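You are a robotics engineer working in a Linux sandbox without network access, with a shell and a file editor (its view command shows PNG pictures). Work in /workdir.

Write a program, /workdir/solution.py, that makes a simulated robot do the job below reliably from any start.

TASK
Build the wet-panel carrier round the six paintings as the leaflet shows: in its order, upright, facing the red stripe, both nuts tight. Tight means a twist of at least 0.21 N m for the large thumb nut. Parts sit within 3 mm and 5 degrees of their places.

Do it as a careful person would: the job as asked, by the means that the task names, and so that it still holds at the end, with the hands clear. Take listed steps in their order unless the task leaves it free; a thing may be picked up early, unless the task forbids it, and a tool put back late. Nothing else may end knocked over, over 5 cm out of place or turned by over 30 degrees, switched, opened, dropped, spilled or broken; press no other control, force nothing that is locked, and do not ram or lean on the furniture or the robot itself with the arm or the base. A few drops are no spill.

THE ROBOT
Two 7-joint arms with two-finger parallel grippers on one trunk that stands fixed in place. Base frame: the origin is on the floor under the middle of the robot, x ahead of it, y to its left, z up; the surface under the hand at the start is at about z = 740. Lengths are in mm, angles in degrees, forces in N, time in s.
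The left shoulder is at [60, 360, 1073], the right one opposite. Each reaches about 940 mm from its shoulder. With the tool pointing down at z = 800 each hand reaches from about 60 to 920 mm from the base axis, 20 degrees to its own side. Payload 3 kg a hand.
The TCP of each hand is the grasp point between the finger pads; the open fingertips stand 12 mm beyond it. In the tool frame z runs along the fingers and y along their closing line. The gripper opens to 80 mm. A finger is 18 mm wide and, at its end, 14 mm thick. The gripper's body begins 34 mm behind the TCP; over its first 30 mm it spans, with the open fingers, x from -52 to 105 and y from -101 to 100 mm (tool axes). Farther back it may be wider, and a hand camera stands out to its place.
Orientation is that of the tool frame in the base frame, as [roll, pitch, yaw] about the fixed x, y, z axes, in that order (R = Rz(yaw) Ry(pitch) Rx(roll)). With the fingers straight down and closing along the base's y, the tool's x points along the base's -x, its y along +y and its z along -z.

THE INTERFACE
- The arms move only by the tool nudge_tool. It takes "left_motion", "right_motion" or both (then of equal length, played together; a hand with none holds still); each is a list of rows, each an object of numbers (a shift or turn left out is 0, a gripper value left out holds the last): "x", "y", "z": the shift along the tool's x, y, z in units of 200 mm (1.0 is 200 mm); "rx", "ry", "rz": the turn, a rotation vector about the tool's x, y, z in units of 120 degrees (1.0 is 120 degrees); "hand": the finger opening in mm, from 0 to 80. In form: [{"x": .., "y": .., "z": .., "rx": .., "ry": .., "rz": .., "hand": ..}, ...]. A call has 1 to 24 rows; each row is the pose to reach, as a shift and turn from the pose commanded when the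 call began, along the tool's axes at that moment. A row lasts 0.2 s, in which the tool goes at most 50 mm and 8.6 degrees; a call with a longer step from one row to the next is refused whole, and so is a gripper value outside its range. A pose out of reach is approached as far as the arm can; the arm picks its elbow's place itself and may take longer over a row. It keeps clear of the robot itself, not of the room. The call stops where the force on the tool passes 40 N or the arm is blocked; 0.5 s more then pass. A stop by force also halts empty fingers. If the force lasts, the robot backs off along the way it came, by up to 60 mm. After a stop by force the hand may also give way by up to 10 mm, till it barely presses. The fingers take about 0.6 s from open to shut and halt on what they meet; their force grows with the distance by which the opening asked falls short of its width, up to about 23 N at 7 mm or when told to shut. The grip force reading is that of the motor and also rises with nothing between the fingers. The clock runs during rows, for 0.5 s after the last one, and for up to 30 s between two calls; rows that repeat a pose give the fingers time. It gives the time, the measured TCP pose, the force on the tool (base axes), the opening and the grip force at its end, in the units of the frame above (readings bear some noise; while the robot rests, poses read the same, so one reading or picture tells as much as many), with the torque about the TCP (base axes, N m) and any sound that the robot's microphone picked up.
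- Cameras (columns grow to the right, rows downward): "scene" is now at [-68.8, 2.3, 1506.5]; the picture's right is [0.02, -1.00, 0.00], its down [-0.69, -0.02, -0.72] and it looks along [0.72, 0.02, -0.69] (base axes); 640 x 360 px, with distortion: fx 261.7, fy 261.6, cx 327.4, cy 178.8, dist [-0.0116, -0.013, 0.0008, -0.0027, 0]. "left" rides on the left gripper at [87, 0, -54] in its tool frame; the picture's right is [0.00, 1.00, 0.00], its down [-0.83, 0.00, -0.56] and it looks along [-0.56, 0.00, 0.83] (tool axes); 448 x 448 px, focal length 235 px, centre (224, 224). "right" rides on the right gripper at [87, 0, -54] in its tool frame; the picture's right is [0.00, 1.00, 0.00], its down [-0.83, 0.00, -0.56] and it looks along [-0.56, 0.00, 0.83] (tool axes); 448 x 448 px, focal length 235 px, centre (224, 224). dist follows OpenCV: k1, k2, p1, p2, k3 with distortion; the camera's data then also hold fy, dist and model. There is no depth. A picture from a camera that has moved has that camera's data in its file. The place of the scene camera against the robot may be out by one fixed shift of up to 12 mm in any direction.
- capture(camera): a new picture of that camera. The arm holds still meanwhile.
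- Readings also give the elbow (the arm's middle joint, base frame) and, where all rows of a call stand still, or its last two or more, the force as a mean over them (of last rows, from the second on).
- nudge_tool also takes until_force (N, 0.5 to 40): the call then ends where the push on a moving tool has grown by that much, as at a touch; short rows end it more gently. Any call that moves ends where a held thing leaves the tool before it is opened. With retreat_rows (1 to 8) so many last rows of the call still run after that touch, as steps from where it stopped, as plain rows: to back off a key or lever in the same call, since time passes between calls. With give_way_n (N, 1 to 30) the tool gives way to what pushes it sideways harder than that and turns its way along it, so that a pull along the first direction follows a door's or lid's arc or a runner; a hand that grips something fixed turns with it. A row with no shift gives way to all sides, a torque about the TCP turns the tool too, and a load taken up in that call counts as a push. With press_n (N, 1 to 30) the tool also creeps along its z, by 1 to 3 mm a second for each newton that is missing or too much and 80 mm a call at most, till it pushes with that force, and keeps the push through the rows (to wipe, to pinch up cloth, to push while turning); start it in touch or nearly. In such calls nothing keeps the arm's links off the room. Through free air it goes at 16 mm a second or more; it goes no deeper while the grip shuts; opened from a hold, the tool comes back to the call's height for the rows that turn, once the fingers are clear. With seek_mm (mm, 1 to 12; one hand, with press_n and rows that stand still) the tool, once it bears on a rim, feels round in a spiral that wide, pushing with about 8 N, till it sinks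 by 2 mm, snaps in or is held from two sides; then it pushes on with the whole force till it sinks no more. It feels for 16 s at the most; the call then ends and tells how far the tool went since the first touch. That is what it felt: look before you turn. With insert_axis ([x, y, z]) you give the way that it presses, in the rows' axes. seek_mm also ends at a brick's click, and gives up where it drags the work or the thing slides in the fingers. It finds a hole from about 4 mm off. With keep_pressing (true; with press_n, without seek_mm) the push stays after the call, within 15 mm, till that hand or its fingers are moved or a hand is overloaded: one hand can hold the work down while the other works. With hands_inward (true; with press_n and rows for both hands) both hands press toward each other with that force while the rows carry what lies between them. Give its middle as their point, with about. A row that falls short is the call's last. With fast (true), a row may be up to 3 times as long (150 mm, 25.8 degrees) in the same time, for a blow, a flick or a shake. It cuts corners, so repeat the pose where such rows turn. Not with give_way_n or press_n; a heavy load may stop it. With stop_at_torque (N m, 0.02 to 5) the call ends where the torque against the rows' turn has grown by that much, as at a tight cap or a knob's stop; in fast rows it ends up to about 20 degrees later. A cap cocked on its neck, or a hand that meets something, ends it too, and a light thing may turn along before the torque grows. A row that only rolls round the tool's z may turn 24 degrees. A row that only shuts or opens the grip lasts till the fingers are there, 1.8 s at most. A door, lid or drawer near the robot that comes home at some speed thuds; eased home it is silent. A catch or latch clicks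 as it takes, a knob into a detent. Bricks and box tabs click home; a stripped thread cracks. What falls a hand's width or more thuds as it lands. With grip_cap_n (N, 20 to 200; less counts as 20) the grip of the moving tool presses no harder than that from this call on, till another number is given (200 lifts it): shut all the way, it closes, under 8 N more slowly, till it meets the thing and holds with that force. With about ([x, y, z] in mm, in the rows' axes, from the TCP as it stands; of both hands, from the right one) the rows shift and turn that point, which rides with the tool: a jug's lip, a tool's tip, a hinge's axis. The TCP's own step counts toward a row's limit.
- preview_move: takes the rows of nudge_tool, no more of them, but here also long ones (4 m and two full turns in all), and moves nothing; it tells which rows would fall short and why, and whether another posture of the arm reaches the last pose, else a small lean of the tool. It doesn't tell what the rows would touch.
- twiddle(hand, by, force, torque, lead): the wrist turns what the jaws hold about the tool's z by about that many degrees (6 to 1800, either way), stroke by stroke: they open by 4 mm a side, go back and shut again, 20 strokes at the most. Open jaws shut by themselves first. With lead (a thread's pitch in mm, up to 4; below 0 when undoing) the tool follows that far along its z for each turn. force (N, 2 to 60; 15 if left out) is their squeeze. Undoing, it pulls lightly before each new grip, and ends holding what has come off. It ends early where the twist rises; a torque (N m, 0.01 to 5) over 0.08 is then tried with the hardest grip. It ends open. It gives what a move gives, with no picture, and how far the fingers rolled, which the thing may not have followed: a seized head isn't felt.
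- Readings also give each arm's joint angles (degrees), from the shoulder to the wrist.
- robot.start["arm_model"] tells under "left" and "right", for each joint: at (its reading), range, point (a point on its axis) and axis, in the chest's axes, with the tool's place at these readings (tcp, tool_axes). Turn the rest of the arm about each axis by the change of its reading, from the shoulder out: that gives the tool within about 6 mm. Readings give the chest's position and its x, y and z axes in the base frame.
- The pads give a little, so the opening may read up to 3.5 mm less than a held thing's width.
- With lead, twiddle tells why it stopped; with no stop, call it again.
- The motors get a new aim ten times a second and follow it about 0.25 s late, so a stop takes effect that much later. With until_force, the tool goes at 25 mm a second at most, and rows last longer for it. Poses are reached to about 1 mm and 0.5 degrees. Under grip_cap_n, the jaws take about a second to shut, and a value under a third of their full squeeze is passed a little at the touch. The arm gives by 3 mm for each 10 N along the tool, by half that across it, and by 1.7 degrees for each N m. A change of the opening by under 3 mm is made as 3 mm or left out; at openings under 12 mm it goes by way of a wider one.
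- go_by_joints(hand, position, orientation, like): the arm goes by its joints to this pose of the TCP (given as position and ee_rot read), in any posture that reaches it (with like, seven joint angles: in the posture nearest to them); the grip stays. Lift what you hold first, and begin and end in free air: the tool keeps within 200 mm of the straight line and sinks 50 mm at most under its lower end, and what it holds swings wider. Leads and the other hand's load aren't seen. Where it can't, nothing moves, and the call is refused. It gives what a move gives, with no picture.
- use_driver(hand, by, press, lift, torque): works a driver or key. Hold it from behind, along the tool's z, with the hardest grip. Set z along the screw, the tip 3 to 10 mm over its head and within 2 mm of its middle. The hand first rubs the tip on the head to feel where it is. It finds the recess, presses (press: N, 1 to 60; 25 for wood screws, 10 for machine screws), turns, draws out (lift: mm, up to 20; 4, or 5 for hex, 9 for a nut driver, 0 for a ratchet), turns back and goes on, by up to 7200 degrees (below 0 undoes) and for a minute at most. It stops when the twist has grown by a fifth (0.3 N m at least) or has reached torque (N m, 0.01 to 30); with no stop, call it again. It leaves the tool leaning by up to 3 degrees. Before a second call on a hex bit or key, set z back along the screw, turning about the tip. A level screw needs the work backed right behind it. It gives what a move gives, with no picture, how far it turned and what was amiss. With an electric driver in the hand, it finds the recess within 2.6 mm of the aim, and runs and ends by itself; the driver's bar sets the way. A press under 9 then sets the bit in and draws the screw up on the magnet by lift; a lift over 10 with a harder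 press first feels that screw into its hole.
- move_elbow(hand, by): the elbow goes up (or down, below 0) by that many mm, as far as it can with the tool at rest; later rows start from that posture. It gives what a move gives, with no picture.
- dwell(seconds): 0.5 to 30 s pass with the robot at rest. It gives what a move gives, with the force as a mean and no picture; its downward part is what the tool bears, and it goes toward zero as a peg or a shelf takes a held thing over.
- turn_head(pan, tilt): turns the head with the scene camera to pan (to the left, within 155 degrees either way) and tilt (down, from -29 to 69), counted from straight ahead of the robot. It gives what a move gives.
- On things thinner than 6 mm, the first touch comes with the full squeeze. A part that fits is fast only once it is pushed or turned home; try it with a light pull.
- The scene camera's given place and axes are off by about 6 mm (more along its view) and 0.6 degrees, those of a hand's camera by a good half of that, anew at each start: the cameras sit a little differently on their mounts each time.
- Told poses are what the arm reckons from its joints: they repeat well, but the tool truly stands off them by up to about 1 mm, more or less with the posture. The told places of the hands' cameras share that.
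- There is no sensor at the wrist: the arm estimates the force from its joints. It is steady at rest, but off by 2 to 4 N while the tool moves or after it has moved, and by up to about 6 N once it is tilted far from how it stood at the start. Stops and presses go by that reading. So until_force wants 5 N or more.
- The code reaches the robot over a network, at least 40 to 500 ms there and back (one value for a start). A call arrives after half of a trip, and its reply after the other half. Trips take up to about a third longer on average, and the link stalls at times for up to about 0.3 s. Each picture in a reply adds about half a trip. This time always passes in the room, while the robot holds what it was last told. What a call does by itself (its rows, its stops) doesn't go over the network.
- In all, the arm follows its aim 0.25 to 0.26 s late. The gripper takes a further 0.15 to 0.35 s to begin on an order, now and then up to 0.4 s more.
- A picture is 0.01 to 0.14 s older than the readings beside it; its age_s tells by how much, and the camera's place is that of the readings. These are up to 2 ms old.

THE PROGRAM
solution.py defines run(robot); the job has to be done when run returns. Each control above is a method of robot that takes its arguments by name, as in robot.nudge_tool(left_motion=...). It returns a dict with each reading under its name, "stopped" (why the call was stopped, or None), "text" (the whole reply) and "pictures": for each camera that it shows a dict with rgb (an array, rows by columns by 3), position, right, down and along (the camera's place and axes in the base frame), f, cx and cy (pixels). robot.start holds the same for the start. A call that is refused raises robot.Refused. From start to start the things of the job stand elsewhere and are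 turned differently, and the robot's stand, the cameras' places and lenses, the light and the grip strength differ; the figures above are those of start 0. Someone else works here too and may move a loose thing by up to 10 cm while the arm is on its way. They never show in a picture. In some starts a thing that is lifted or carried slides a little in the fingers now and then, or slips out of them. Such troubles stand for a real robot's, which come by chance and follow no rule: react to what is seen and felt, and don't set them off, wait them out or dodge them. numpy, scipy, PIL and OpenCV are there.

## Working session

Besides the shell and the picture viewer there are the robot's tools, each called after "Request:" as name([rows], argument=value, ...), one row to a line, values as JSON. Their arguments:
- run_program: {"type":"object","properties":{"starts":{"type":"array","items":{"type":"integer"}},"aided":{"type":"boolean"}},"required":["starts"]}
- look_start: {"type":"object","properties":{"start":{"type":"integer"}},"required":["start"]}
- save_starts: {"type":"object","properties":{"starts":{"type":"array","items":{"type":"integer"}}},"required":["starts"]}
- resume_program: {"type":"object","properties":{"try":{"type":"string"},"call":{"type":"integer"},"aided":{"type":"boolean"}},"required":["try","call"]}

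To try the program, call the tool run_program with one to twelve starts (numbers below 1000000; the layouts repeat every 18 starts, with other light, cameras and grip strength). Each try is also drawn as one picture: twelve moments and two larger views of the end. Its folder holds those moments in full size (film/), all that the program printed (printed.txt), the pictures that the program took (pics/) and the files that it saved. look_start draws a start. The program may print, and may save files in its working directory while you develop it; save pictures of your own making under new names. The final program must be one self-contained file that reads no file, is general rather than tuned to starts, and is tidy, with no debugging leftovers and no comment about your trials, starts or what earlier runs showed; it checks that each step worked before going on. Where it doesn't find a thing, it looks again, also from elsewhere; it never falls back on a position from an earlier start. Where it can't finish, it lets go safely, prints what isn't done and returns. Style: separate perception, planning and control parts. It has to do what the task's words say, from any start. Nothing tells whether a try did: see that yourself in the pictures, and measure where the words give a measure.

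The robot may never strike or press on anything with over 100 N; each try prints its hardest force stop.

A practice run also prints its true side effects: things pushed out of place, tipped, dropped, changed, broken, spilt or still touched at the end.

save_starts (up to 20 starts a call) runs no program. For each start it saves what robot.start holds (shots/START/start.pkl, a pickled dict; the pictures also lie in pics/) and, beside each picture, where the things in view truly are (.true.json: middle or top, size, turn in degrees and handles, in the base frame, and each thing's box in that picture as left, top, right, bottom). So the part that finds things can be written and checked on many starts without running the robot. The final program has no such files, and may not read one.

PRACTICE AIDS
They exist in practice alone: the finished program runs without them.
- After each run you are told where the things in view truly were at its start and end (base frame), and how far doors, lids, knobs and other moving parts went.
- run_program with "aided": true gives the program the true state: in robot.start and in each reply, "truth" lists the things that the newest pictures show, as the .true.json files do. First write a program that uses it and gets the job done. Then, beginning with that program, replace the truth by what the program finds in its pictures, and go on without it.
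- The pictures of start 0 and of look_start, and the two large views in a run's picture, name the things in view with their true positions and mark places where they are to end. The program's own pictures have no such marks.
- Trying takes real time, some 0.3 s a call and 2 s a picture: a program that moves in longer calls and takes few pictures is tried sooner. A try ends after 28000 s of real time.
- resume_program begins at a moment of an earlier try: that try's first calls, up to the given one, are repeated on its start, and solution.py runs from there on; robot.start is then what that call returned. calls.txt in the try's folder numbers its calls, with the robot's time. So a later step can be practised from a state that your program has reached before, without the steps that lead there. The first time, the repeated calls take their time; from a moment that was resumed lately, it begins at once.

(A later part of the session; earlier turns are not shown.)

```bash
cd /workdir; cat src/h_job.py
```

```text
# =====================================================================================
# The job
# =====================================================================================

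class Job:
    """Works through the leaflet. After trouble it puts back what it holds and tries again, if need be after a new look round."""

    ATTEMPTS, TRIES_OF_A_STEP = 25, 6

    def __init__(self, robot):
        self.arms = Arms(robot)
        self.bench = Bench(self.arms)
        self.homes, self.tight, self.prepared = {}, set(), False
        self.origin = self.gripped = None

    @property
    def parts(self):
        return self.bench.parts

    def run(self):
        for hand in HANDS:
            self.arms.move(hand, raised(self.arms.tools[hand], max(1080 - self.arms.tools[hand][2, 3], 0)), PARK[hand])
        failures, failed_looks, unsure = Counter(), 0, True
        for _ in range(self.ATTEMPTS):
            try:
                if unsure:
                    failed_looks += 1
                    self.bench.survey()
                    failed_looks = 0
                self.recover()
                self.prepare()
                self.assemble()
                self.fasten()
                break
            except (Trouble, self.arms.robot.Refused) as trouble:
                print("Trouble:", trouble)
                note("trouble", trouble)  #dbg
                self.withdraw()
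                step = sum(part.base.kind == "floor" for part in self.parts)
                failures[step] += 1
                unsure = isinstance(trouble, Missing) or self.bench.lost or failed_looks > 0 or failures[step] % 2 == 0
                if failed_looks > 1 or failures[step] == self.TRIES_OF_A_STEP:
                    break
        for hand in HANDS:
            self.bench.park(hand)

    def undone(self):
        if not self.parts:
            return ["all steps"]
        return [left[0].name for left, _ in open_steps(self.parts)] + ["tightening the nuts"] * (len(self.tight) < 2)

    # ---- taking and letting go

    def reach(self, hand, pose, gap=None):
        self.bench.park(other(hand))
        self.arms.travel(self.bench.room(hand), pose, gap)

    def close_on(self, hand, part, grip, kind):
        """Comes over a part, looks, and shuts the fingers on it. grip is the tool's pose in the part's frame."""
        arms, handling = self.arms, HANDLING[kind]
        if tilt_of(part.world()) > 12:
            raise Missing(f"the {part.name} lies askew")
        self.reach(hand, backed(part.world() @ grip), handling.opening)
        self.bench.check_loose(self.bench.sight(hand, part))
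        goal = upright(part.world()) @ grip
        if self.bench.room(hand, part).spare(goal, handling.opening) < 0:
            raise Trouble(f"there is no room to take the {part.name}")
        for pose, force in ((goal @ frame(z=-25), 14.0), (goal, 9.0)):
            if arms.feel(hand, pose, force) and np.linalg.norm(arms.tools[hand][:3, 3] - pose[:3, 3]) > 2:
                raise Missing(f"the fingers met something at the {part.name}")
        arms.grip(hand, 0)
        if not self.holds(hand, handling.width):
            raise Missing(f"the fingers missed the {part.name}")
        if kind in LONG:
            self.bench.check_along(hand, part)
        part.pose = upright(part.pose)

    def holds(self, hand, width):
        return max(width - 4, 1.2) < self.arms.gaps[hand] < width + 3

    def take(self, choice):
        hand, part, arms = choice.hand, choice.part, self.arms
        self.close_on(hand, part, choice.grip.pose, part.kind)
        self.origin = (part.parent, part.pose)
        self.hold(hand, part, choice.grip.pose)
        stuck = arms.feel(hand, raised(arms.aims[hand], HANDLING[part.kind].lift), 14.0)
        self.refit(hand, part)
        if stuck:
            raise Trouble(f"the {part.name} doesn't come free")
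        slide = to_twist(part.pose @ choice.grip.pose)
        if part.kind in SMALL and (slide[2] > 4 or abs(slide[4]) > 7):
            raise Trouble(f"the {part.name} has slid toward the fingertips")

    def hold(self, hand, part, grip):
        part.parent, part.pose = hand, inverse(grip)
        self.gripped = part.pose

    def refit(self, hand, part, base=None, slides=None):
        """Looks at the held part and, if given, at what lies under it. Returns the views."""
        if not self.holds(hand, HANDLING[part.kind].width):
            raise Trouble(f"the {part.name} has slipped out")
        views = self.bench.fit_held(hand, part, self.gripped, slides)
        self.gripped = part.pose
        if base is self.bench.floor:
            self.bench.check_floor(views)
        if base is not None:
            self.bench.fit_over(views, part, base)
        return views

    def let_go(self, hand, part, parent, pose):
        """Opens the fingers on a part that now belongs at a pose on its parent, and draws the hand out."""
        arms = self.arms
        arms.grip(hand, HANDLING[part.kind].release)
        part.parent, part.pose = parent, pose
        if parent is self.bench.floor:
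            arms.move(hand, raised(arms.aims[hand], max(TABLE + 175 - arms.aims[hand][2, 3], 40)), step=15.0)
        else:
            self.back_off(hand)

    def back_off(self, hand):
        start = self.arms.aims[hand]
        self.arms.move(hand, start @ frame(z=-25), backed(start), step=15.0)

    def over(self, part, base, pose, height, aside=(0, 0)):
        """The tool's pose that holds a part at a height over a pose on a base, or on the table if the base is None."""
        return (base.world() if base else np.eye(4)) @ frame(*aside, height) @ pose @ inverse(part.pose)

    def height_over(self, part, base, pose):
        return (self.arms.tools[part.parent] - self.over(part, base, pose, 0))[2, 3]

    def lower_onto(self, hand, part, base, pose, height, tolerance):
        """Lowers a part from a height to a pose on a base, with a fresh look and a slightly different aim at each try."""
        arms, foot = self.arms, (0, 0, part.shape.bounds[0][2])
        for aside in ((0, 0), (0, 0), (0.7, 0.7), (-0.7, -0.7), (0.7, -0.7), (-0.7, 0.7)):
            arms.move(hand, self.over(part, base, pose, height + 3), step=10.0)
            self.refit(hand, part, base)
            if base is self.bench.floor and self.bench.room(hand, part).spare(self.over(part, base, pose, 0)) < 0:
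                raise Trouble(f"the {part.name} has turned too far in the fingers")
            arms.settle(hand, self.over(part, base, pose, height, aside), apply(part.pose, foot), tolerance, 5)
            arms.press_down(hand, self.height_over(part, base, pose) + 0.5, 7.0, 2.0)
            self.refit(hand, part, base)
            left = part.world(arms.tools)[2, 3] - (base.world() @ pose if base else pose)[2, 3]
            note("lowered", part, left, tilt_of(part.world(arms.tools)))  #dbg
            if left < 2.5 and tilt_of(part.world(arms.tools)) < 2.5:
                return
            arms.move(hand, raised(arms.aims[hand], height + 6 - left), step=5.0)
        raise Trouble(f"the {part.name} doesn't go in")

    def set_down(self, hand, part, base, pose):
        """Puts the held part on the table, or back in its holder."""
        height = HANDLING[part.kind].lift - 3
        self.reach(hand, self.over(part, base, pose, height + 15))
        self.refit(hand, part, base)
        self.lower_onto(hand, part, base, pose, height, 0.4 if base else 2.0)
        self.let_go(hand, part, base, pose)

    def withdraw(self):
        """After trouble: frees the hands, puts back what they hold and lifts them clear."""
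        arms = self.arms
        for hand in HANDS:
            for part in [part for part in self.parts if part.parent == hand]:
                if self.holds(hand, HANDLING[part.kind].width) and tilt_of(self.origin[1]) < 3:
                    try:
                        self.lift_clear(hand)
                        self.set_down(hand, part, *self.origin)
                    except (Trouble, arms.robot.Refused) as trouble:
                        print("Trouble:", trouble)
                if part.held:
                    if arms.gaps[hand] > 1.2:
                        arms.feel(hand, raised(arms.aims[hand], TABLE - arms.aims[hand][2, 3]), 8.0)
                    self.bench.lost[part] = part.world(arms.tools)
                    part.parent, part.pose = self.origin
            arms.grip(hand, min(arms.gaps[hand] + 10, 80))
            if tilt_of(arms.aims[hand] @ DOWN) > 25:
                arms.feel(hand, arms.aims[hand] @ frame(z=-45), 20.0, 8.0)
            self.lift_clear(hand, 1000 * bool(self.bench.lost))

    def lift_clear(self, hand, least=0):
        """Raises a hand straight up till it and its load are clear of everything, and to a least height."""
        room, start = self.bench.room(hand), self.arms.aims[hand]
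        height = next((height for height in range(0, 200, 10) if room.spare(raised(start, height)) > 15), 200)
        if height or start[2, 3] < least:
            self.arms.feel(hand, raised(start, max(height, least - start[2, 3])), 20.0, 8.0)

    # ---- setting up what has fallen

    def recover(self):
        for part in [part for part in self.parts if astray(self.parts, part)]:
            for _ in range(14):
                self.bench.inspect(part)
                if not astray(self.parts, part):
                    break
                plan = Rescue(self.parts, part, self.bench.area, self.bench.front, self.arms.linkages).plan()
                note("rescue", part, plan, self)  #dbg
                if isinstance(plan, Carry):
                    self.carry(part, plan)
                elif isinstance(plan, Push):
                    self.slide(part, plan)
                elif isinstance(plan, Chore):
                    self.put_aside(*plan)
                else:
                    raise Trouble(f"the {part.name} lies where it can't be had")
            else:
                raise Trouble(f"the {part.name} can't be set upright")

    def slide(self, part, push):
        """Slides a lying slab along with the fingertips on its face."""
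        arms, hand, start = self.arms, push.hand, push.poses[0]
        top = apply(part.pose, box_corners(np.array(part.shape.bounds)))[:, 2].max()
        self.reach(hand, raised(start, top + 32 - start[2, 3]), push.gap)
        arms.feel(hand, raised(start, -3), 6.0, 2.0)
        for before, pose in zip([start] + push.poses, push.poses):
            if not arms.follow(hand, [raised(pose, arms.aims[hand][2, 3] - pose[2, 3])], step=5.0, turn=3.0, press_n=9.0):
                break
            part.pose = pose @ inverse(before) @ part.pose
        arms.follow(hand, [raised(arms.aims[hand], 50)], step=15.0)

    def carry(self, part, plan):
        """Takes a slab that lies about and sets it down on the table."""
        arms, hand, tool = self.arms, plan.hand, part.pose @ plan.grip
        self.reach(hand, tool @ frame(z=-50), plan.width + PINCH_PLAY)
        if arms.feel(hand, tool, 9.0, 3.0) and np.linalg.norm(arms.tools[hand][:3, 3] - tool[:3, 3]) > 3:
            raise Missing(f"the fingers met something at the {part.name}")
        arms.grip(hand, 0)
        if not self.holds(hand, plan.width):
            raise Missing(f"the fingers missed the {part.name}")
        self.origin = None, plan.spot
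        self.hold(hand, part, plan.grip)
        self.lift_clear(hand)
        self.reach(hand, raised(plan.spot, 70) @ plan.grip)
        if not self.holds(hand, plan.width):
            raise Trouble(f"the {part.name} has slipped out")
        arms.press_down(hand, 73, 6.0, 3.0)
        arms.grip(hand, plan.width + PINCH_PLAY)
        part.parent, part.pose = self.origin
        arms.move(hand, arms.aims[hand] @ frame(z=-50), step=10.0)

    # ---- bringing things within reach

    def prepare(self):
        for rack in of_kind(self.parts, "rack"):
            self.homes.setdefault(rack, rack.pose)
        for _ in range(4):
            if self.prepared and feasible(self.parts) or next(open_steps(self.parts), None) is None:
                return
            chores = preparation(self.parts, self.bench.area)
            note("plan", chores)  #dbg
            if chores is None:
                raise Trouble("no way is found to bring all parts within reach")
            for part, goal in chores:
                {"floor": self.drag_floor, "rack": self.drag_rack}.get(part.kind, self.put_aside)(part, goal)
            self.prepared = True

    def put_aside(self, part, spot):
        choice = choose(self.parts, part, [spot, spot @ frame(yaw=180)])
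        if choice.hand is None:
            raise Trouble(f"the {part.name} can't be put aside")
        self.take(choice)
        self.set_down(choice.hand, part, None, choice.seat)
        self.bench.sight(choice.hand, part)

    def drag_floor(self, floor, site):
        """Draws the floor to its site by its rods, stroke by stroke."""
        arms = self.arms
        for _ in range(12):
            stroke = next_stroke(self.parts, floor.pose, site)
            if stroke is None or site_miss(floor.pose, site).max() < 7:
                return
            hand = stroke.hand
            self.close_on(hand, floor, stroke.grip, "floor")
            start = arms.aims[hand]
            arms.follow(hand, [raised(start, 1.5), frame(*stroke.shift) @ raised(start, 1.5)], step=5.0, until_force=20.0)
            moved = (arms.tools[hand][:3, 3] - start[:3, 3]) * [1, 1, 0]
            floor.pose = drawn(floor.pose, stroke.side, moved)[-1]
            arms.move(hand, frame(*moved) @ start)
            arms.grip(hand, HANDLING["floor"].release)
            self.back_off(hand)
            self.bench.sight(hand, floor, 10.0, 5.0)

    def drag_rack(self, rack, goal):
        """Draws a rack along its length by one of its paintings."""
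        arms = self.arms
        shift = rack.pose[:3, 1] * ((goal[:3, 3] - rack.pose[:3, 3]) @ rack.pose[:3, 1])
        choice = min((choose(self.parts, part, [frame(*shift) @ part.world()], moved=rack)
                      for part in of_kind(self.parts, "painting") if part.parent is rack), key=lambda choice: choice.cost)
        if choice.hand is None:
            raise Trouble("a rack can't be drawn nearer")
        hand = choice.hand
        self.close_on(hand, choice.part, choice.grip.pose, "painting")
        start = arms.aims[hand]
        arms.follow(hand, [frame(*shift) @ start], step=4.0, until_force=20.0)
        rack.pose = frame(*(arms.tools[hand][:3, 3] - start[:3, 3]) * [1, 1, 0]) @ rack.pose
        arms.grip(hand, HANDLING["painting"].opening)
        self.back_off(hand)
        self.bench.sight(hand, choice.part, 9.0, 5.0)

    def return_rack(self, rack):
        """Pushes a rack back to where it stood, by its last painting."""
        home, left = self.homes[rack], [part for part in self.parts if part.parent is rack]
        if len(left) == 1 and abs((home[:3, 3] - rack.pose[:3, 3]) @ rack.pose[:3, 1]) > 15:
            way_back = Solids(footprints(self.parts, rack, [home]))
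            if way_back.gap_to(Solids.of_parts([part for part in self.parts if not part.rides_on(rack)])) > 5:
                self.drag_rack(rack, home)

    # ---- the leaflet's steps

    def assemble(self):
        seating = {"wall": self.seat_wall, "guard": self.seat_panel, "painting": self.seat_panel,
                   "bar": self.seat_on_rods, "handle": self.seat_on_rods, "nut": self.start_nut}
        while True:
            left, places = next(open_steps(self.parts), ([], []))
            if not left:
                return
            if left[0].kind == "painting" and left[0].parent in self.homes:
                self.return_rack(left[0].parent)
            choice = next_choice(self.parts, left, places)
            note("choice", choice, self)  #dbg
            if choice.hand is None:
                raise Trouble(f"the {choice.part.name} is out of reach")
            (self.take_guard if choice.part.kind == "guard" else self.take)(choice)
            seating[choice.part.kind](choice.hand, choice.part, choice.seat)

    def confirm(self, hand, part, seat):
        """Checks that a part that was let go sits on its seat. If that doesn't show, it is pressed home and felt."""
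        arms, floor = self.arms, self.bench.floor
        miss = self.bench.seat_miss(hand, part, seat)
        note("confirm", part, miss, self)  #dbg
        if miss < 2.2:
            return
        top = HANDLE_HEIGHT - 2 if part.kind == "handle" else part.shape.bounds[1][2]
        aside = 30 * np.sign(apply(inverse(floor.pose @ seat), arms.tools[hand][:3, 3])[1]) * (part.kind == "wall")
        goal = tool_pose(*apply(floor.pose @ seat, (0, aside, top + 12)), yaw_of(arms.tools[hand] @ DOWN))
        above = raised(goal, max(arms.aims[hand][2, 3] - goal[2, 3], 45))
        arms.move(hand, above, gap=0)
        arms.press_down(hand, above[2, 3] - goal[2, 3] + 1, 9.0, 3.0)
        proud = arms.tools[hand][2, 3] - goal[2, 3]
        note("pressed", part, proud)  #dbg
        arms.move(hand, above, step=15.0)
        if proud > 2.5:
            self.bench.lost[part] = part.world()
            raise Trouble(f"the {part.name} isn't down on its seat")

    def seat_wall(self, hand, wall, seat):
        floor = self.bench.floor
        self.reach(hand, self.over(wall, floor, seat, 40))
        self.refit(hand, wall, floor)
        self.lower_onto(hand, wall, floor, seat, TENON + 2, 0.5)
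        self.let_go(hand, wall, floor, seat)
        self.confirm(hand, wall, seat)

    def take_guard(self, choice):
        """In its rack a guard can be had only by a corner. It is stood on the table and taken again by its middle."""
        arms, hand, guard, middle = self.arms, choice.hand, choice.part, middle_grip(choice.grip)
        if choice.grip is middle:
            return self.take(choice)
        spot = perch(self.parts, self.bench.area, choice)
        note("perch", spot[:2, 3], yaw_of(spot))  #dbg
        if spot is None:
            raise Trouble("there is no room to stand the guard")
        self.take(choice)
        self.reach(hand, raised(spot, 25) @ choice.grip.pose)
        self.bench.check_loose(self.refit(hand, guard))
        arms.press_down(hand, 26, 6.0, 2.0)
        arms.grip(hand, 13)
        guard.parent, guard.pose = self.origin = None, spot
        arms.move(hand, spot @ middle.pose, step=12.0, turn=4.0)
        arms.grip(hand, 0)
        self.hold(hand, guard, middle.pose)
        arms.move(hand, raised(arms.aims[hand], 15), step=10.0)
        self.refit(hand, guard, slides=[STILL, SHIFTED])

    def seat_panel(self, hand, panel, seat):
        floor = self.bench.floor
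        self.reach(hand, self.over(panel, floor, seat, WALL_HEIGHT + 35, (0, -9 * np.sign(seat[1, 3]))))
        for _ in range(5):
            self.refit(hand, panel, floor)
            self.level(hand, panel, seat)
            if self.dip(hand, panel, seat):
                self.slide_down(hand, panel, seat)
                self.let_go(hand, panel, floor, seat)
                return self.confirm(hand, panel, seat)
            self.arms.move(hand, raised(self.arms.aims[hand], 45), step=6.0)
        raise Trouble(f"the {panel.name} doesn't enter its grooves")

    def level(self, hand, panel, seat):
        """Rests a panel on the walls' tops beside its grooves. That sets it level and tells how low it hangs in the fingers."""
        arms = self.arms
        rest = self.bench.mouth(seat) @ frame(y=-9 * np.sign(seat[1, 3] * seat[0, 0]))
        arms.move(hand, raised(rest, 30) @ inverse(panel.pose), step=10.0)
        arms.press_down(hand, 42, 6.0, 2.0)
        pose = panel.world(arms.tools)
        note("level", panel, pose[2, 3] - rest[2, 3], self)  #dbg
        self.gripped = panel.pose = inverse(arms.tools[hand]) @ raised(pose, rest[2, 3] - pose[2, 3])
        arms.move(hand, raised(arms.aims[hand], 7), step=7.0)

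    def dip(self, hand, panel, seat):
        """Dips a panel into its grooves, the corner under the camera first. True if it went in."""
        arms, bench = self.arms, self.bench
        near = np.sign(apply(inverse(panel.pose), CAMERA_MOUNT[:3, 3])[0])

        def goal(height, shift=0.0, tilt=0.0):
            corner = frame(near * (75 + shift), 0, height, pitch=near * tilt)
            return bench.mouth(seat) @ corner @ frame(-near * 75) @ inverse(panel.pose)

        arms.move(hand, goal(6, -2.3, 3.5), step=12.0)
        self.refit(hand, panel, bench.floor, [STILL])
        corner = apply(panel.pose, (near * 75, 0, 0))
        arms.settle(hand, goal(2.5, -2.3, 3.5), corner, 0.35, 5)
        depth = 20 if panel.kind == "guard" else 9
        free = not arms.feel(hand, raised(arms.aims[hand], -8), 7.0, 1.5)
        free = free and arms.follow(hand, [goal(-5.5, 1.2, 3.5), goal(-5.5, 1.2), goal(-depth)], step=1.5, turn=0.7, until_force=7.0)
        self.refit(hand, panel, bench.floor)
        pushed = apply(panel.pose, (near * 75, 0, 0)) - corner
        note("dipped", panel, free, pushed)  #dbg
        return free and abs(pushed[0]) < 1.4 and abs(pushed[2]) < 3.5

    def slide_down(self, hand, panel, seat):
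        """Lowers a panel in its grooves as far as the fingers fit."""
        arms, room = self.arms, self.bench.room(hand, panel)
        top = self.bench.mouth(seat) @ inverse(panel.pose)
        depth = next((depth for depth in range(int(WALL_HEIGHT), 50, -1)
                      if room.spare(raised(top, -depth), HANDLING[panel.kind].release) > 2.5), 50)
        for _ in range(3):
            if not arms.feel(hand, raised(top, -depth), 8.0):
                break
        note("slid", panel, depth, self.height_over(panel, self.bench.floor, seat))  #dbg
        if arms.tools[hand][2, 3] > top[2, 3] - depth + 5:
            raise Trouble(f"the {panel.name} sticks in its grooves")

    def seat_on_rods(self, hand, part, seat):
        floor, above = self.bench.floor, ROD_TOP - seat[2, 3]
        beside = [self.over(part, floor, seat, above + 20, (0, aside)) for aside in (45, -45)]
        self.reach(hand, max(beside, key=lambda pose: reach_left(hand, pose)))
        self.refit(hand, part, floor)
        self.lower_onto(hand, part, floor, seat, above + (2.5 if part.kind == "handle" else 1.0), 0.4)
        self.let_go(hand, part, floor, seat)
        self.confirm(hand, part, seat)

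    def start_nut(self, hand, nut, seat):
        """Sets a nut on its rod, down to where the thread takes it."""
        arms, floor = self.arms, self.bench.floor
        start = raised(seat, THREAD_START - NUT_SEAT)
        above = ROD_TOP - THREAD_START
        self.reach(hand, self.over(nut, floor, start, above + 25))
        for _ in range(3):
            arms.move(hand, self.over(nut, floor, start, above + 14), step=10.0)
            self.refit(hand, nut, floor)
            arms.settle(hand, self.over(nut, floor, start, above + 2.5), apply(nut.pose, (0, 0, 0)), 0.35, 5)
            arms.press_down(hand, self.height_over(nut, floor, start) + 0.5, 6.0, 1.5)
            if self.height_over(nut, floor, start) > 3:
                arms.seek(hand)
            note("nut", self.height_over(nut, floor, start))  #dbg
            if self.height_over(nut, floor, start) < 3:
                return self.let_go(hand, nut, floor, start)
            arms.move(hand, raised(arms.aims[hand], 8), step=5.0)
        raise Trouble("a nut doesn't go on its rod")

    def fasten(self):
        """Runs both nuts down before either is tightened, so that the bar comes down level."""
        nuts = of_kind(self.parts, "nut")
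        for nut in nuts + nuts[:1]:
            self.run_down(nut, NUT_SEAT + (2.2 if nut is nuts[0] and nut.pose[2, 3] > NUT_SEAT + 4 else 1.2))
        for nut in nuts + nuts[:1]:
            self.tighten(nut)

    def come_to(self, nut, height):
        """Brings the open hand round a nut, with its TCP at a height over the nut's foot.

        Returns the hand, and its pose as a function of a turn about the rod.
        """
        arms, bench = self.arms, self.bench
        side = np.sign(nut.pose[0, 3])
        _, hand, yaw = turning_choice(self.parts, side)
        if np.linalg.norm((arms.tools[hand] - nut.world())[:2, 3]) > 10:
            self.reach(hand, bench.floor.pose @ tool_pose(side * ROD_X, 0, NUT_SEAT + 60, yaw), 40)
        arms.move(hand, bench.floor.pose @ tool_pose(side * ROD_X, 0, NUT_SEAT + 45, yaw), step=15.0, gap=40)
        bench.fit_nut(hand, nut)

        def pose(turn):
            return bench.floor.pose @ tool_pose(side * ROD_X, 0, nut.pose[2, 3] + height, yaw + turn)

        arms.move(hand, pose(0), step=10.0)
        return hand, pose

    def run_down(self, nut, height):
        for _ in range(6):
            before = nut.pose[2, 3]
            if before < height + 0.3:
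                return
            hand, _ = self.come_to(nut, 20)
            stopped = self.arms.twiddle(hand, float(np.clip((nut.pose[2, 3] - height) * 360, 90, 900)))
            self.arms.move(hand, raised(self.arms.aims[hand], 22), step=15.0)
            self.bench.fit_nut(hand, nut)
            if nut.pose[2, 3] < NUT_SEAT + 2.5 and (stopped or before - nut.pose[2, 3] < 0.3):
                return
        raise Trouble("a nut doesn't run down")

    def tighten(self, nut):
        """Turns a nut with the hardest grip till it stands and the pads ride over its knurls, which makes the opening waver."""
        arms, slips = self.arms, 0
        hand, pose = self.come_to(nut, 15)
        for stroke in range(16):
            if stroke % 4 == 3:
                hand, pose = self.come_to(nut, 15)
            arms.move(hand, pose(SWING), turn=8.0)
            gaps = [arms.grip(hand, 0)]
            for turn in (24, 15, 4, -5, -17, -25, -36, -SWING):
                arms.follow(hand, [pose(turn)], turn=4.0)
                gaps.append(arms.gaps[hand])
            note("stroke", gaps, arms.reply[hand + "_moment"], nut, self)  #dbg
            arms.grip(hand, 38)
            changes = np.diff(gaps)
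            slips += min(changes[changes > 0].sum(), -changes[changes < 0].sum()) > 0.35
            if slips >= (2 if nut in self.tight else 3):
                arms.move(hand, pose(0), raised(pose(0), 45), turn=8.0)
                self.tight.add(nut)
                return
        raise Trouble("a nut doesn't get tight")


def run(robot):
    job = Job(robot)
    try:
        job.run()
    except (Trouble, robot.Refused) as trouble:
        print("Trouble:", trouble)
    undone = job.undone()
    print("Not done: " + ", ".join(undone) if undone else "The carrier is built and both nuts are tight.")
```

```bash
cd /workdir; cat src/g_bench.py src/f_control.py; cat dev/x.py dev/y.py
```

```text
# =====================================================================================
# Perception: keeping track while the hands work
# =====================================================================================

# A way in which a held part may have slid: how far down, how far round that to search, and how much better it has to
# fit to be believed. A panel is seen edge-on, so that its slides are easily mistaken.
Slide = namedtuple("Slide", "sunk spans doubt", defaults=(0, (0,) * 6, 0.0))
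STILL, SHIFTED, TURNING = Slide(), Slide(0, (12, 0, 0, 0, 0, 0), 0.03), (9, 0, 9, 0, 12, 0)
SLIDES = {None: [STILL, *(Slide(sunk, doubt=0.04) for sunk in range(3, 22, 3)), Slide(0, TURNING, 0.12), Slide(10, TURNING, 0.12)],
          "guard": [STILL, Slide(0, TURNING, 0.35)],
          "painting": [STILL, *(Slide(sunk, doubt=0.15) for sunk in range(4, 29, 3)), Slide(0, TURNING, 0.25), Slide(12, TURNING, 0.25)]}
SLIDES["bar"] = SLIDES[None] + [SHIFTED]
SLIDES["handle"] = SLIDES["bar"] + [Slide(0, (2, 0, 0, 20, 0, 0), 0.08)]


class Bench:
    """What is known of the things on the table, and the looks that keep it true."""

    # Poses of the left hand to look over the table from: x, y, z, yaw and lean. The right hand's mirror them.
    TOURS = (((470, 480, 1080, 0, -15), (700, 540, 1080, -60, -15), (720, 270, 1080, -80, -15),
              (470, 140, 1080, -20, -15), (640, 140, 1080, 70, -15), (600, 230, 1110, -15, 15)),
             ((560, 600, 1060, -45, -10), (760, 420, 1060, -130, -15), (560, 300, 1060, 0, -25),
              (660, 150, 1060, -40, -12), (480, 200, 1060, -75, -15), (620, 330, 1060, 90, -15)))
    TILES = list(itertools.product((500, 820), range(-560, 561, 280)))
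    # How far the six values of a pose may be off: for a part in its holder, in the fingers, and on the floor.
    PLAY = {"wall": (0.3, 0.5, 0, 0, 0, 0.3), "guard": (3, 0.4, 0, 1.5, 0, 0.4), "painting": (3, 0.4, 0, 1.5, 0, 0.4)}
    HELD = {"wall": (2, 0.4, 2, 0.7, 2, 0.6), "guard": (0.15, 0.3, 0.2, 0.5, 0.2, 0.5), "painting": (1.2, 0.2, 1, 0.5, 0.8, 0.5),
            "bar": (1, 0.3, 1, 0.5, 1, 0.3), "handle": (1, 0.3, 1, 0.5, 1, 0.3), "nut": (0.3, 0.1, 0.5, 0.1, 1, 0)}
    SEATED_WALL = (0.4, 0.3, 0.1, 0.1, 0.3, 0.1)

    def __init__(self, arms):
        self.arms, self.parts, self.area, self.front = arms, [], None, None
        self.doubted, self.lost = set(), {}

    @property
    def floor(self):
        return floor_of(self.parts)

    def room(self, hand, *without):
        return Room(hand, [part for part in self.parts if part not in without], self.arms.tools, self.arms.gaps, self.front)

    def park(self, hand):
        if np.abs(self.arms.tools[hand] - PARK[hand]).max() > 3:
            self.arms.travel(self.room(hand), PARK[hand])

    def tour(self, poses):
        views = []
        for hand in HANDS:
            self.park(other(hand))
            for x, y, z, yaw, lean in poses:
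                self.arms.travel(self.room(hand), tool_pose(x, y * SIDE[hand], z, yaw * SIDE[hand], lean), 80)
                views.append(self.arms.picture(hand))
        return views

    def survey(self):
        """Looks over the whole table, and once more from elsewhere if something isn't found."""
        views = []
        for poses in self.TOURS:
            views += self.tour(poses)
            if self.parts:
                missing = [part.name for part in self.catch_up(views)]
            else:
                parts, missing = first_scene(views)
                if not missing:
                    self.parts, (self.area, self.front) = parts, table_area(views, parts)
            note("survey", missing, self)  #dbg
            if not missing:
                return
        raise Missing("can't make out the " + ", ".join(missing))

    def catch_up(self, views):
        """Fits the known things anew, and looks for those that have gone or fallen. Returns the ones not found."""
        slabs = [part for part in of_kind(self.parts, *SLABS) if part in self.lost or part.parent is None]
        gone = follow_up(views, [part for part in self.parts if part not in slabs])
        for part in slabs + of_kind(gone, *SMALL):
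            last = self.lost.get(part, part.world())
            spots = [last[:2, 3]] + sorted(map(np.array, self.TILES), key=lambda tile: np.linalg.norm(tile - last[:2, 3]))
            found = find_fallen(views, self.parts, part, last, spots, 230)
            note("fallen", part, found, views, self)  #dbg
            gone = [thing for thing in gone if thing is not part] + [part] * (not found)
        self.lost = {part: pose for part, pose in self.lost.items() if part in gone}
        return gone

    def inspect(self, part):
        """Looks closely, and from several sides, at a slab that lies about and at the things round it."""
        target, views = middle_of(part), []
        hand = min(HANDS, key=lambda hand: np.linalg.norm(target - shoulder(hand)))
        self.park(other(hand))
        for heading in np.multiply((-90, 0, 90, 180), -SIDE[hand]):
            for pose in itertools.islice(viewpoints(self.room(hand), target, heading), 1):
                self.arms.travel(self.room(hand), pose, 80)
                views.append(self.arms.picture(hand))
        for base in bases_of(self.parts):
            if base is not part and np.linalg.norm(middle_of(base) - target) < 230:
                refind(views, self.parts, base)
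        found = len(views) > 1 and find_fallen(views, self.parts, part, part.pose, [target[:2]], 140)
        note("fallen", part, found, views, self)  #dbg
        if not found:
            raise Missing(f"the {part.name} isn't where it was")

    def sight(self, hand, part, shift=6.0, turn=3.0):
        """Fits a part from just above it. Trouble if it isn't where it was; less will do once a survey has borne it out."""
        views, base = [self.arms.picture(hand)], part.base
        before = base.pose, part.pose
        if part.kind in LONG:
            search_along(views, self.parts, part)
        else:
            search(views, self.parts, base, sliding(base, shift, turn), (1, 1, 1, 1, 1, 0.6))
        freedoms = {base: sliding(base)}
        if part is not base:
            search(views, self.parts, part, np.multiply(self.PLAY[part.kind], (2, 0, 0, 2.7, 0, 0)), (0.7, 1, 1, 0.4, 1, 1))
            freedoms[part] = self.PLAY[part.kind]
        refine(views, self.parts, freedoms)
        note("sight", part, before, views, self)  #dbg
        if support(views, self.parts, part)[0] < (0.35 if part in self.doubted else 0.53 if part is base else 0.6):
            base.pose, part.pose = before
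            self.doubted.add(part)
            self.lost[part] = part.world()
            raise Missing(f"the {part.name} isn't where it was")
        self.doubted.discard(part)
        return views

    def check_along(self, hand, part):
        """Trouble if a long part between the fingers has been moved along its length, which they can't feel."""
        pose = part.pose
        search_along([self.arms.picture(hand)], self.parts, part)
        shift, part.pose = np.linalg.norm((part.pose - pose)[:2, 3]), pose
        note("along", part, shift)  #dbg
        if shift > 7:
            raise Trouble(f"the {part.name} has been moved")

    def check_loose(self, views):
        """Trouble if a small part that the views should show well has gone."""
        for part in loose(self.parts):
            pose = part.pose
            if support(views, self.parts, part)[1] > 10:
                search(views, self.parts, part, sliding(part, 5, 2), (1, 1, 1, 1, 1, 1))
                share, part.pose = support(views, self.parts, part)[0], pose
                note("loose", part, share)  #dbg
                if share < 0.2:
                    raise Missing(f"the {part.name} has been moved")

    def fit_held(self, hand, part, gripped, slides=None):
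        """Fits a part in the fingers, where it was gripped or has slid to since. Returns the views."""
        views, answers = [self.arms.picture(hand)], []
        down, usual = -self.arms.tools[hand][2, :3], support(views, self.parts, part)[1]
        for sunk, spans, doubt in slides or SLIDES.get(part.kind, SLIDES[None]):
            part.pose = frame(*sunk * down) @ gripped
            for _ in range(2 * any(spans)):
                search(views, self.parts, part, spans, (1.5 if spans[2] else 0.4, 1, 1.5, 1, 0.8, 1))
            start = part.pose
            refine(views, self.parts, {part: self.HELD[part.kind]}, tolerances=(2.5, 1.5, 1.0))
            share, amount = support(views, self.parts, part)
            answers.append((share * amount / max(amount, 0.8 * usual, 1) - doubt, start, part.pose))
        share, part.pose, _ = max(answers, key=lambda answer: answer[0])
        note("held", part, gripped, answers, self)  #dbg
        if share < 0.2:
            raise Trouble(f"the {part.name} doesn't show in the fingers")
        return views

    def fit_over(self, views, part, base):
        """Fits a held part together with the thing that it is to go on, so that the camera's errors cancel."""
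        freedoms = {part: self.HELD[part.kind], base: sliding(base, 1.5, 0.7), views[0]: VIEW_SLACK}
        freedoms.update({wall: self.SEATED_WALL for wall in of_kind(self.parts, "wall") if wall.parent is base})
        before = part.pose, base.pose  #dbg
        refine(views, self.parts, freedoms, tolerances=(2.5, 1.5, 1.0, 0.7))
        note("over", part, base, before, views, self)  #dbg

    def check_floor(self, views, shift=5.0, turn=2.0):
        """Finds the floor in a hand's views. Trouble if it isn't near where it was."""
        floor, pose = self.floor, self.floor.pose
        search(views, self.parts, floor, sliding(floor, shift, turn), (0.8, 0.8, 1, 1, 1, 0.4))
        refine(views, self.parts, {floor: sliding(floor, 2, 1)})
        share = support(views, self.parts, *moving_parts(self.parts, [floor]))[0]
        note("floor", floor, pose, share)  #dbg
        if share < 0.35:
            floor.pose = pose
            raise Missing("the floor isn't where it was")

    def seat_miss(self, hand, part, seat):
        """How far above its seat a part stands that has been let go, in mm at its higher end; infinite if not there."""
        views = [self.arms.picture(hand)]
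        self.check_floor(views, 2.5, 1.0)
        answers = []
        for height in (0, 10, 30):
            part.pose = raised(seat, height)
            if height:
                search(views, self.parts, part, (1.2, 0, 10, 0, 4, 0), (0.6, 1, 1, 1, 1, 1))
            refine(views, self.parts, {part: (0.5, 0.4, 1.5, 0.3, 0.8, 0.3 * (part.kind != "nut"))}, tolerances=(1.5, 1.0))
            answers.append((support(views, self.parts, part)[0] - 0.1 * (height > 0), part.pose))
        share, pose = max(answers, key=lambda answer: answer[0])
        note("seat", part, seat, answers)  #dbg
        part.pose = seat
        ends = apply(pose, box_corners(np.array(part.shape.bounds) * [1, 1, 0]))
        return ends[:, 2].max() - seat[2, 3] if share > 0.3 else np.inf

    def fit_nut(self, hand, nut):
        """Finds the floor again, which turning drags a little, and how high a nut stands on its rod."""
        views = [self.arms.picture(hand)]
        self.check_floor(views)
        search(views, self.parts, nut, (0, 0, 4, 0, 0, 0), (1, 1, 0.4, 1, 1, 1))
        refine(views, self.parts, {nut: (0, 0, 2, 0, 0, 0), self.floor: sliding(self.floor, 1, 0.5)})
        note("nutfit", nut, views, self)  #dbg
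        if support(views, self.parts, nut)[0] < 0.3:
            raise Trouble("a nut isn't on its rod")

    def mouth(self, seat):
        """A panel's pose with its lower edge in the mouths of its grooves, as the two walls really stand."""
        walls = [wall for wall in of_kind(self.parts, "wall") if wall.parent is self.floor]
        ends = [apply(wall.pose, (8 - GROOVE_DEPTH, seat[1, 3] * np.sign(wall.pose[0, 0]), WALL_HEIGHT)) for wall in walls]
        line = (ends[1] - ends[0]) * np.sign((ends[1] - ends[0])[0] * seat[0, 0])
        return self.floor.pose @ frame(*np.mean(ends, 0), np.degrees(np.arctan2(line[1], line[0])))


# =====================================================================================
# Control
# =====================================================================================

class Trouble(Exception):
    """A step didn't go as planned."""


class Missing(Trouble):
    """A thing isn't where it was last seen."""


class Arms:
    """Moves the two hands and keeps their latest readings."""

    ROWS = 22

    def __init__(self, robot):
        self.robot = robot
        chest = np.eye(4)
        chest[:3, :3], chest[:3, 3] = np.transpose(robot.start["chest axes"]), robot.start["chest position"]
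        self.linkages = {hand: Linkage(robot.start["arm_model"][hand], chest) for hand in HANDS}
        self.aims = {}
        self._read(robot.start)
        self.cameras = {hand: Camera(hand, told_mount(self.tools[hand], robot.start["pictures"][hand])) for hand in HANDS}

    def _read(self, reply):
        self.reply, self.stopped = reply, bool(reply.get("stopped"))
        self.tools = {hand: frame(*reply[hand + "_position"], *reply[hand + "_ee_rot"][::-1]) for hand in HANDS}
        self.gaps = {hand: reply[hand + "_finger_gap"] for hand in HANDS}
        self.angles = {hand: np.array(reply[hand + "_joint angles"], float) for hand in HANDS}
        for hand, tool in self.tools.items():
            miss = to_twist(inverse(self.aims.get(hand, tool)) @ tool)
            if hand not in self.aims or np.linalg.norm(miss[:3]) > 3 or np.linalg.norm(miss[3:]) > 1:
                self.aims[hand] = tool

    def _nudge(self, hand, poses, gap=None, **options):
        rows = []
        for pose in poses:
            values = to_twist(inverse(self.aims[hand]) @ pose) / [200, 200, 200, 120, 120, 120]
            rows.append(dict(zip(("x", "y", "z", "rx", "ry", "rz"), map(float, values))))
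            if gap is not None:
                rows[-1]["hand"] = float(gap)
        reply = self.robot.nudge_tool(**{hand + "_motion": rows}, **options)
        start, self.aims[hand] = self.aims[hand], poses[-1]
        self._read(reply)
        if self.stopped or "press_n" in options:
            self.aims[hand] = self.tools[hand]
        if self.stopped and "until_force" in options:
            line = poses[-1][:3, 3] - start[:3, 3]
            share = (self.tools[hand][:3, 3] - start[:3, 3]) @ line / max(line @ line, 1e-6)
            self.aims[hand] = blend(hand, start, poses[-1], np.clip(share, 0, 1))

    def follow(self, hand, poses, step=45.0, turn=7.5, gap=None, **options):
        """Takes the tool through the poses. False if a stop ended the move."""
        rows = way(hand, [self.aims[hand]] + list(poses), step, turn)
        while rows:
            batch, rows = rows[:self.ROWS], rows[self.ROWS:]
            self._nudge(hand, batch, gap, **options)
            if self.stopped:
                return False
            if rows and self.aims[hand] is not batch[-1]:
                if np.linalg.norm(to_twist(inverse(self.aims[hand]) @ batch[-1]) * [1, 1, 1, 3, 3, 3]) > 20:
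                    raise Trouble(f"the {hand} hand fell short")
                rows[:1] = way(hand, [self.aims[hand], rows[0]], step, turn)
        return True

    def move(self, hand, *poses, **options):
        """A move through free air, which has to arrive."""
        if not self.follow(hand, poses, **options):
            raise Trouble(f"the {hand} hand was stopped on its way")
        if np.linalg.norm(self.tools[hand][:3, 3] - poses[-1][:3, 3]) > 6:
            raise Trouble(f"the {hand} hand fell short")

    def swing(self, hand, pose, posture):
        """A move by the joints. False if the robot refuses it."""
        angles = Rotation.from_matrix(pose[:3, :3]).as_euler("xyz", degrees=True)
        try:
            reply = self.robot.go_by_joints(hand=hand, position=pose[:3, 3].tolist(), orientation=angles.tolist(),
                                            like=posture.tolist())
        except self.robot.Refused:
            return False
        self.aims[hand] = pose
        self._read(reply)
        if self.stopped:
            raise Trouble(f"the {hand} hand was stopped on its way")
        return True

    def travel(self, room, goal, gap=None):
        """Takes a hand to a pose anywhere in its reach."""
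        hand = room.hand
        if room.spare(goal, gap) < 0:
            raise Trouble(f"there is no room for the {hand} hand")
        if np.abs(to_twist(inverse(self.aims[hand]) @ goal) / [8, 8, 8, 1, 1, 1]).max() < 12:
            if room.clear(way(hand, [self.aims[hand], goal], 15.0, 10.0), min(room.spare(goal) - 2, 15)):
                return self.move(hand, goal, gap=gap)
        for first, last, posture in room.routes(self.aims[hand], goal, self.linkages[hand], self.angles[hand]):
            if np.abs(first - self.aims[hand]).max() > 2:
                self.move(hand, first)
            if posture is None:
                self.move(hand, last)
            if posture is None or self.swing(hand, last, posture):
                return self.move(hand, goal, gap=gap)
        raise Trouble(f"the {hand} hand has no clear way")

    def feel(self, hand, pose, force=6.0, step=4.0):
        """Moves gently toward a pose. True if the tool met something first."""
        return not self.follow(hand, [pose], step=step, turn=2.0, until_force=force)

    def settle(self, hand, pose, point=(0, 0, 0), tolerance=0.25, tries=8):
        """Brings a point of the tool over its goal. The joints land in small steps, so the aim is varied till one fits."""
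        aim = pose
        for attempt in range(tries):
            self.move(hand, raised(aim, 1.2 * (attempt % 2)), step=15.0, turn=3.0)
            miss = (apply(self.tools[hand], point) - apply(pose, point)) * [1, 1, 0]
            if np.linalg.norm(miss) < tolerance:
                break
            aim = frame(*(-0.6 * miss)) @ aim
        self.aims[hand] = self.tools[hand]

    def press_down(self, hand, depth, force=8.0, step=1.5):
        """Lowers the tool by a depth, and follows where a chamfer leads it aside. Returns the depth left to go."""
        bottom = self.tools[hand][2, 3] - depth
        for _ in range(5):
            before = self.tools[hand][2, 3]
            if not self.feel(hand, raised(self.aims[hand], bottom - self.aims[hand][2, 3]), force, step):
                break
            if before - self.tools[hand][2, 3] < 0.7:
                break
            aside = (self.tools[hand][:3, 3] - self.aims[hand][:3, 3]) * [1, 1, 0]
            self.follow(hand, [frame(*aside) @ self.aims[hand]])
        return self.tools[hand][2, 3] - bottom

    def seek(self, hand):
        """Feels round for a hole while pressing lightly."""
        self._nudge(hand, [self.aims[hand]] * 3, press_n=6.0, seek_mm=5.0)

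    def twiddle(self, hand, angle):
        """Screws what lies between the fingers down by an angle. True if the twist rose first."""
        self._read(self.robot.twiddle(hand=hand, by=angle, force=10.0, lead=1.0))
        self.aims[hand] = self.tools[hand]
        return self.stopped

    def grip(self, hand, gap):
        self._nudge(hand, [self.aims[hand]], gap)
        return self.gaps[hand]

    def rest(self, seconds=0.5):
        self._read(self.robot.dwell(seconds=seconds))

    def picture(self, name):
        self.rest()
        picture = self.robot.capture(camera=name)["pictures"][name]
        return View(self.cameras[name], picture, self.tools, self.gaps)
# ---- development harness (never part of the final file)
import pickle, time
np.set_printoptions(precision=2, suppress=True, linewidth=200)
SHOTS = []
def log(*a):
    open('log.txt', 'a').write(' '.join(map(str, a)) + '\n')
def desc(T):
    e = Rotation.from_matrix(T[:3, :3]).as_euler('xyz', degrees=True)
    return '(%.2f %.2f %.2f | yaw %.2f p %.2f r %.2f)' % (*T[:3, 3], e[2], e[1], e[0])
class Spy:
    def __init__(s, robot): s.r = robot; s.start = robot.start; 'arm_model' in s.start or s.start.update(arm_model=pickle.load(open('/workdir/shots/3/start.pkl', 'rb'))['arm_model']); s.Refused = robot.Refused; s.n = 0; s.last = robot.start; s.start['pictures'] = {**{h: dict(zip(('right', 'down', 'along', 'position'), (frame(*s.start[h + '_position'], *s.start[h + '_ee_rot'][::-1]) @ CAMERA_MOUNT)[:3].T)) for h in HANDS}, **(s.start.get('pictures') or {})}
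    def __getattr__(s, name):
        f = getattr(s.r, name)
        def call(**kw):
            s.n += 1
            try: rep = f(**kw)
            except s.Refused as e: log('  #%d REFUSED' % s.n, name, e); raise
            if name == 'capture':
                rep['readings'] = {k: v for k, v in s.last.items() if k not in ('pictures', 'truth', 'text', 'arm_model')}
                SHOTS.append((str(s.n), kw['camera'], rep)); log('  #%d capture %s shot %d' % (s.n, kw['camera'], len(SHOTS) - 1))
            elif name != 'preview_move':
                s.last = rep
                if name != 'dwell':
                    h = kw.get('hand') or ('left' if 'left_motion' in kw else 'right')
                    log('  #%d %s %s' % (s.n, name[:5], h[0]), len(kw.get(h + '_motion', [])), {k: (np.round(v) if k == 'like' else v) for k, v in kw.items() if 'motion' not in k and k not in ('hand', 'position', 'orientation')} or '', rep[h + '_position'], rep[h + '_ee_rot'], 'F', rep[h + '_contact_force'], 'M', rep[h + '_moment'], 'gap', rep[h + '_finger_gap'], 'q', np.round(rep[h + '_joint angles']).astype(int), 't', rep['t'], rep['stopped'] or '')
                    extra = [l for l in rep['text'].split('\n') if not l.startswith(('t:', 'left_', 'right_', 'chest', 'head', 'left j', 'right j', 'truth', 'stops so far'))]
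                    if extra: log('     ', ' | '.join(extra)[:500])
            return rep
        return call
def save_shots(): pickle.dump(SHOTS, open('shots.pkl', 'wb'))
def truth_scene(start):
    import sys; sys.path.insert(0, '/workdir/dev')
    from truth import things
    T = things(start % 18)
    kinds = {'carrier floor': 'floor', 'grooved end wall': 'wall', 'plywood guard': 'guard', 'landscape painting': 'painting', 'clamping bar': 'bar', 'carrying handle': 'handle', 'large thumb nut': 'nut'}
    out = []
    for t in T:
        if t['name'] not in kinds: continue
        k = kinds[t['name']]
        z = t['foot_top_z'][0] + (TENON if k == 'wall' else 0)
        p = Part(k, frame(t['centre'][0], t['centre'][1], z, t['yaw'])); out.append(p)
        if k == 'wall': out.append(Part('stand', frame(t['centre'][0], t['centre'][1], TABLE, t['yaw'])))
        if k == 'guard': out.append(Part('rack', p.pose @ frame(0, -SLOT_Y[0], -SLOT_FLOOR)))
    return out
def survey(a, start):
    sc = truth_scene(start); V = []
    for h in HANDS: a.move(h, raised(a.tools[h], 1080 - a.tools[h][2, 3]), PARK[h])
    for h in HANDS:
        s = SIDE[h]
        for x, y, z, yaw, pitch in ((480, 520, 1100, -10, -10), (600, 330, 1080, -70, -10), (620, 130, 1100, -30, -20), (600, 130, 1080, 60, -10)):
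            a.move(h, tool_pose(x, y * s + 50, z, yaw * s, pitch)); V.append(a.picture(h))
        a.move(h, PARK[h])
    fr = {p: (3, 3, 0, 0, 0, 2) for p in sc}; fr.update({a.cameras[h]: (3, 3, 3, .4, .4, .4) for h in HANDS})
    refine(V, sc, fr, tolerances=(4, 3, 2, 1))
    fr.update({v: VIEW_SLACK for v in V}); refine(V, sc, fr, tolerances=(1, .7))
    for h in HANDS: log(h, to_twist(a.cameras[h].pose))
    return sc
def dump(a, sc, name):
    idx = {p: i for i, p in enumerate(sc)}
    pickle.dump(dict(parts=[(p.kind, p.pose, idx.get(p.parent, p.parent) if p.parent is not None else None, p.name) for p in sc], cams={k: c.pose for k, c in a.cameras.items()}), open(name + '.pkl', 'wb'))
    log('=== dump', name, 'at call', a.robot.n)
def load(a, path):
    d = pickle.load(open(path, 'rb')); sc = [Part(k, p, par, n) for k, p, par, n in d['parts']]
    for p in sc:
        if isinstance(p.parent, int): p.parent = sc[p.parent]
    for k, p in d['cams'].items(): a.cameras[k].pose = p
    return sc
def run_test(robot):
    try: test(Spy(robot))
    finally: save_shots()
def kind(sc, k, key=lambda p: -p.pose[1, 3]): return sorted([p for p in sc if p.kind == k], key=key)
# ---- notes for the whole job
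job_run = run
HELDS = []
def true_of(part, tools=None, n=1):
    T = [t for s in SHOTS[-n:] for t in s[2].get('truth') or []]
    if not T: return ''
    W = part.world(tools); lo, hi = part.shape.bounds; c = apply(W, (lo + hi) / 2)
    word = {'nut': 'nut', 'rack': 'slotted', 'stand': 'mortised'}.get(part.kind, part.kind)
    C = [t for t in T if word in t['name']]
    if not C: return 'T none'
    t = min(C, key=lambda t: np.linalg.norm(np.array(t['centre']) - c))
    return 'T d%s yaw %.1f tilt %s' % (np.round(np.array(t['centre']) - c, 1), wrap(t['yaw'] - yaw_of(W), 180), t['tilt'])
def note(tag, *a):
    r = lambda x, n=2: np.round(x, n)
    if tag == 'survey':
        log('N survey', a[0], ' '.join('%s %s' % (d[0], r(max([x[0] for x in d[1]], default=0))) if d[0] not in ('colours', 'details', 'follow', 'site', 'fallen', 'twins') else str([r(x) if not isinstance(x, str) else x for x in d[1:]]) if d[0] in ('details', 'follow') else '' for d in DEBUG)); DEBUG.clear()
        log('N   ', [(p.name, *r([*p.pose[:2, 3], yaw_of(p.pose)], 0).astype(int).tolist()) for p in a[1].parts if p.parent is None], [to_twist(c.pose) for c in a[1].arms.cameras.values()])
    elif tag == 'sight':
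        p, before, V, b = a; log('N sight', p.name, 'base', r(p.base.shift_since(before[0])[[0, 1, 5]], 1), 'own', r(p.shift_since(before[1]), 1) if p is not p.base else '', r(support(V, b.parts, p)), true_of(p))
    elif tag == 'loose':
        if a[1] < .45: log('N loose', a[0].name, r(a[1]))
    elif tag == 'held':
        p, g, ans, b = a; k = int(np.argmax([x[0] for x in ans])); keep = p.pose; p.pose = ans[k][2]
        HELDS.append((len(SHOTS) - 1, p.kind, g, [(q.kind, q.pose, b.parts.index(q.parent) if isinstance(q.parent, Part) else q.parent, q.name) for q in b.parts], {n: c.pose for n, c in b.arms.cameras.items()})); pickle.dump(HELDS, open('helds.pkl', 'wb'))
        log('N held' if k or ans[0][0] < .5 else 'N hold', p.name, 'k', k, r([ans[0][0], ans[k][0]]), r(to_twist(p.pose @ inverse(g))[[0, 2, 4]], 1), true_of(p, b.arms.tools)); p.pose = keep
    elif tag == 'over':
        p, base, before, V, b = a; log('N over', p.name, r(p.shift_since(before[0]), 1), r(support(V, b.parts, p)[0]), 'base', r(base.shift_since(before[1])[[0, 1, 5]], 1), true_of(p, b.arms.tools))
    elif tag == 'floor':
        f, pose, sh = a; d = f.shift_since(pose)[[0, 1, 5]]
        if sh < .55 or np.abs(d).max() > 1.5: log('N floor', r(d, 1), r(sh), true_of(f))
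    elif tag == 'seat':
        log('N seat', a[0].name, [(float(r(s)), r(to_twist(inverse(a[1]) @ P)[[2, 4]], 1).tolist()) for s, P in a[2]])
    elif tag == 'confirm':
        log('N confirm', a[0].name, r(a[1], 1), true_of(a[0]))
    elif tag == 'plan':
        log('N plan', None if a[0] is None else [(c.part.name, r([*(c.goal - c.part.pose)[:2, 3], wrap(yaw_of(c.goal) - yaw_of(c.part.pose))], 0).astype(int).tolist()) for c in a[0]]); DEBUG.clear()
    elif tag == 'choice':
        c, j = a; log('N == choice', c.part.name, c.hand, r(c.cost, 1), c.grip and (c.grip.end, c.grip.cost), 'call', j.arms.robot.n); dump(j.arms, j.parts, 'c%d' % j.arms.robot.n); pickle.dump(j.bench.area, open('area.pkl', 'wb')); pickle.dump(j.bench.front, open('front.pkl', 'wb'))
    elif tag == 'fallen':
        p, found, V, b = a; G = [d[1] for d in DEBUG if d[0] == 'fallen'][-1:] or [[]]; tw = [r(d[1]) for d in DEBUG if d[0] == 'twins'][-1:]; DEBUG[:] = [d for d in DEBUG if d[0] not in ('fallen', 'twins')]
        log('N fallen', p.name, found, 'views', len(V), p.parent and p.parent.kind, r(middle_of(p), 0), 'tilt %.0f' % tilt_of(p.world()), [(round(g.gain), float(r(g.share))) for g in G[0][:2]], tw, true_of(p, n=len(V)))
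    elif tag == 'rescue':
        p, plan, j = a; dump(j.arms, j.parts, 'c%d' % j.arms.robot.n); pickle.dump(j.bench.front, open('front.pkl', 'wb'))
        log('N == rescue', 'call', j.arms.robot.n, type(plan).__name__, plan and (plan.part.name if isinstance(plan, Chore) else (plan.hand, desc(plan.spot)) if isinstance(plan, Carry) else (plan.hand, len(plan.poses), r(apply(plan.poses[-1] @ inverse(plan.poses[0]), middle_of(p)), 0), r(yaw_of(plan.poses[-1] @ inverse(plan.poses[0])), 0))))
    elif tag == 'level':
        log('N level', a[0].name, r(a[1], 1))
    elif tag == 'nutfit':
        n, V, b = a; log('N nutfit', r(n.pose[2, 3], 1), r(support(V, b.parts, n)), true_of(n))
    elif tag == 'stroke':
        log('N stroke', a[0], a[1][2])
    elif tag == 'trouble':
        import traceback; log('N !!!! trouble', a[0], [f.name for f in traceback.extract_tb(a[0].__traceback__)][1:])
    else: log('N', tag, *[x.name if isinstance(x, Part) else r(x, 1) if isinstance(x, (float, np.ndarray)) else x for x in a])
def run(robot):
    try: job_run(Spy(robot))
    finally: save_shots()
```

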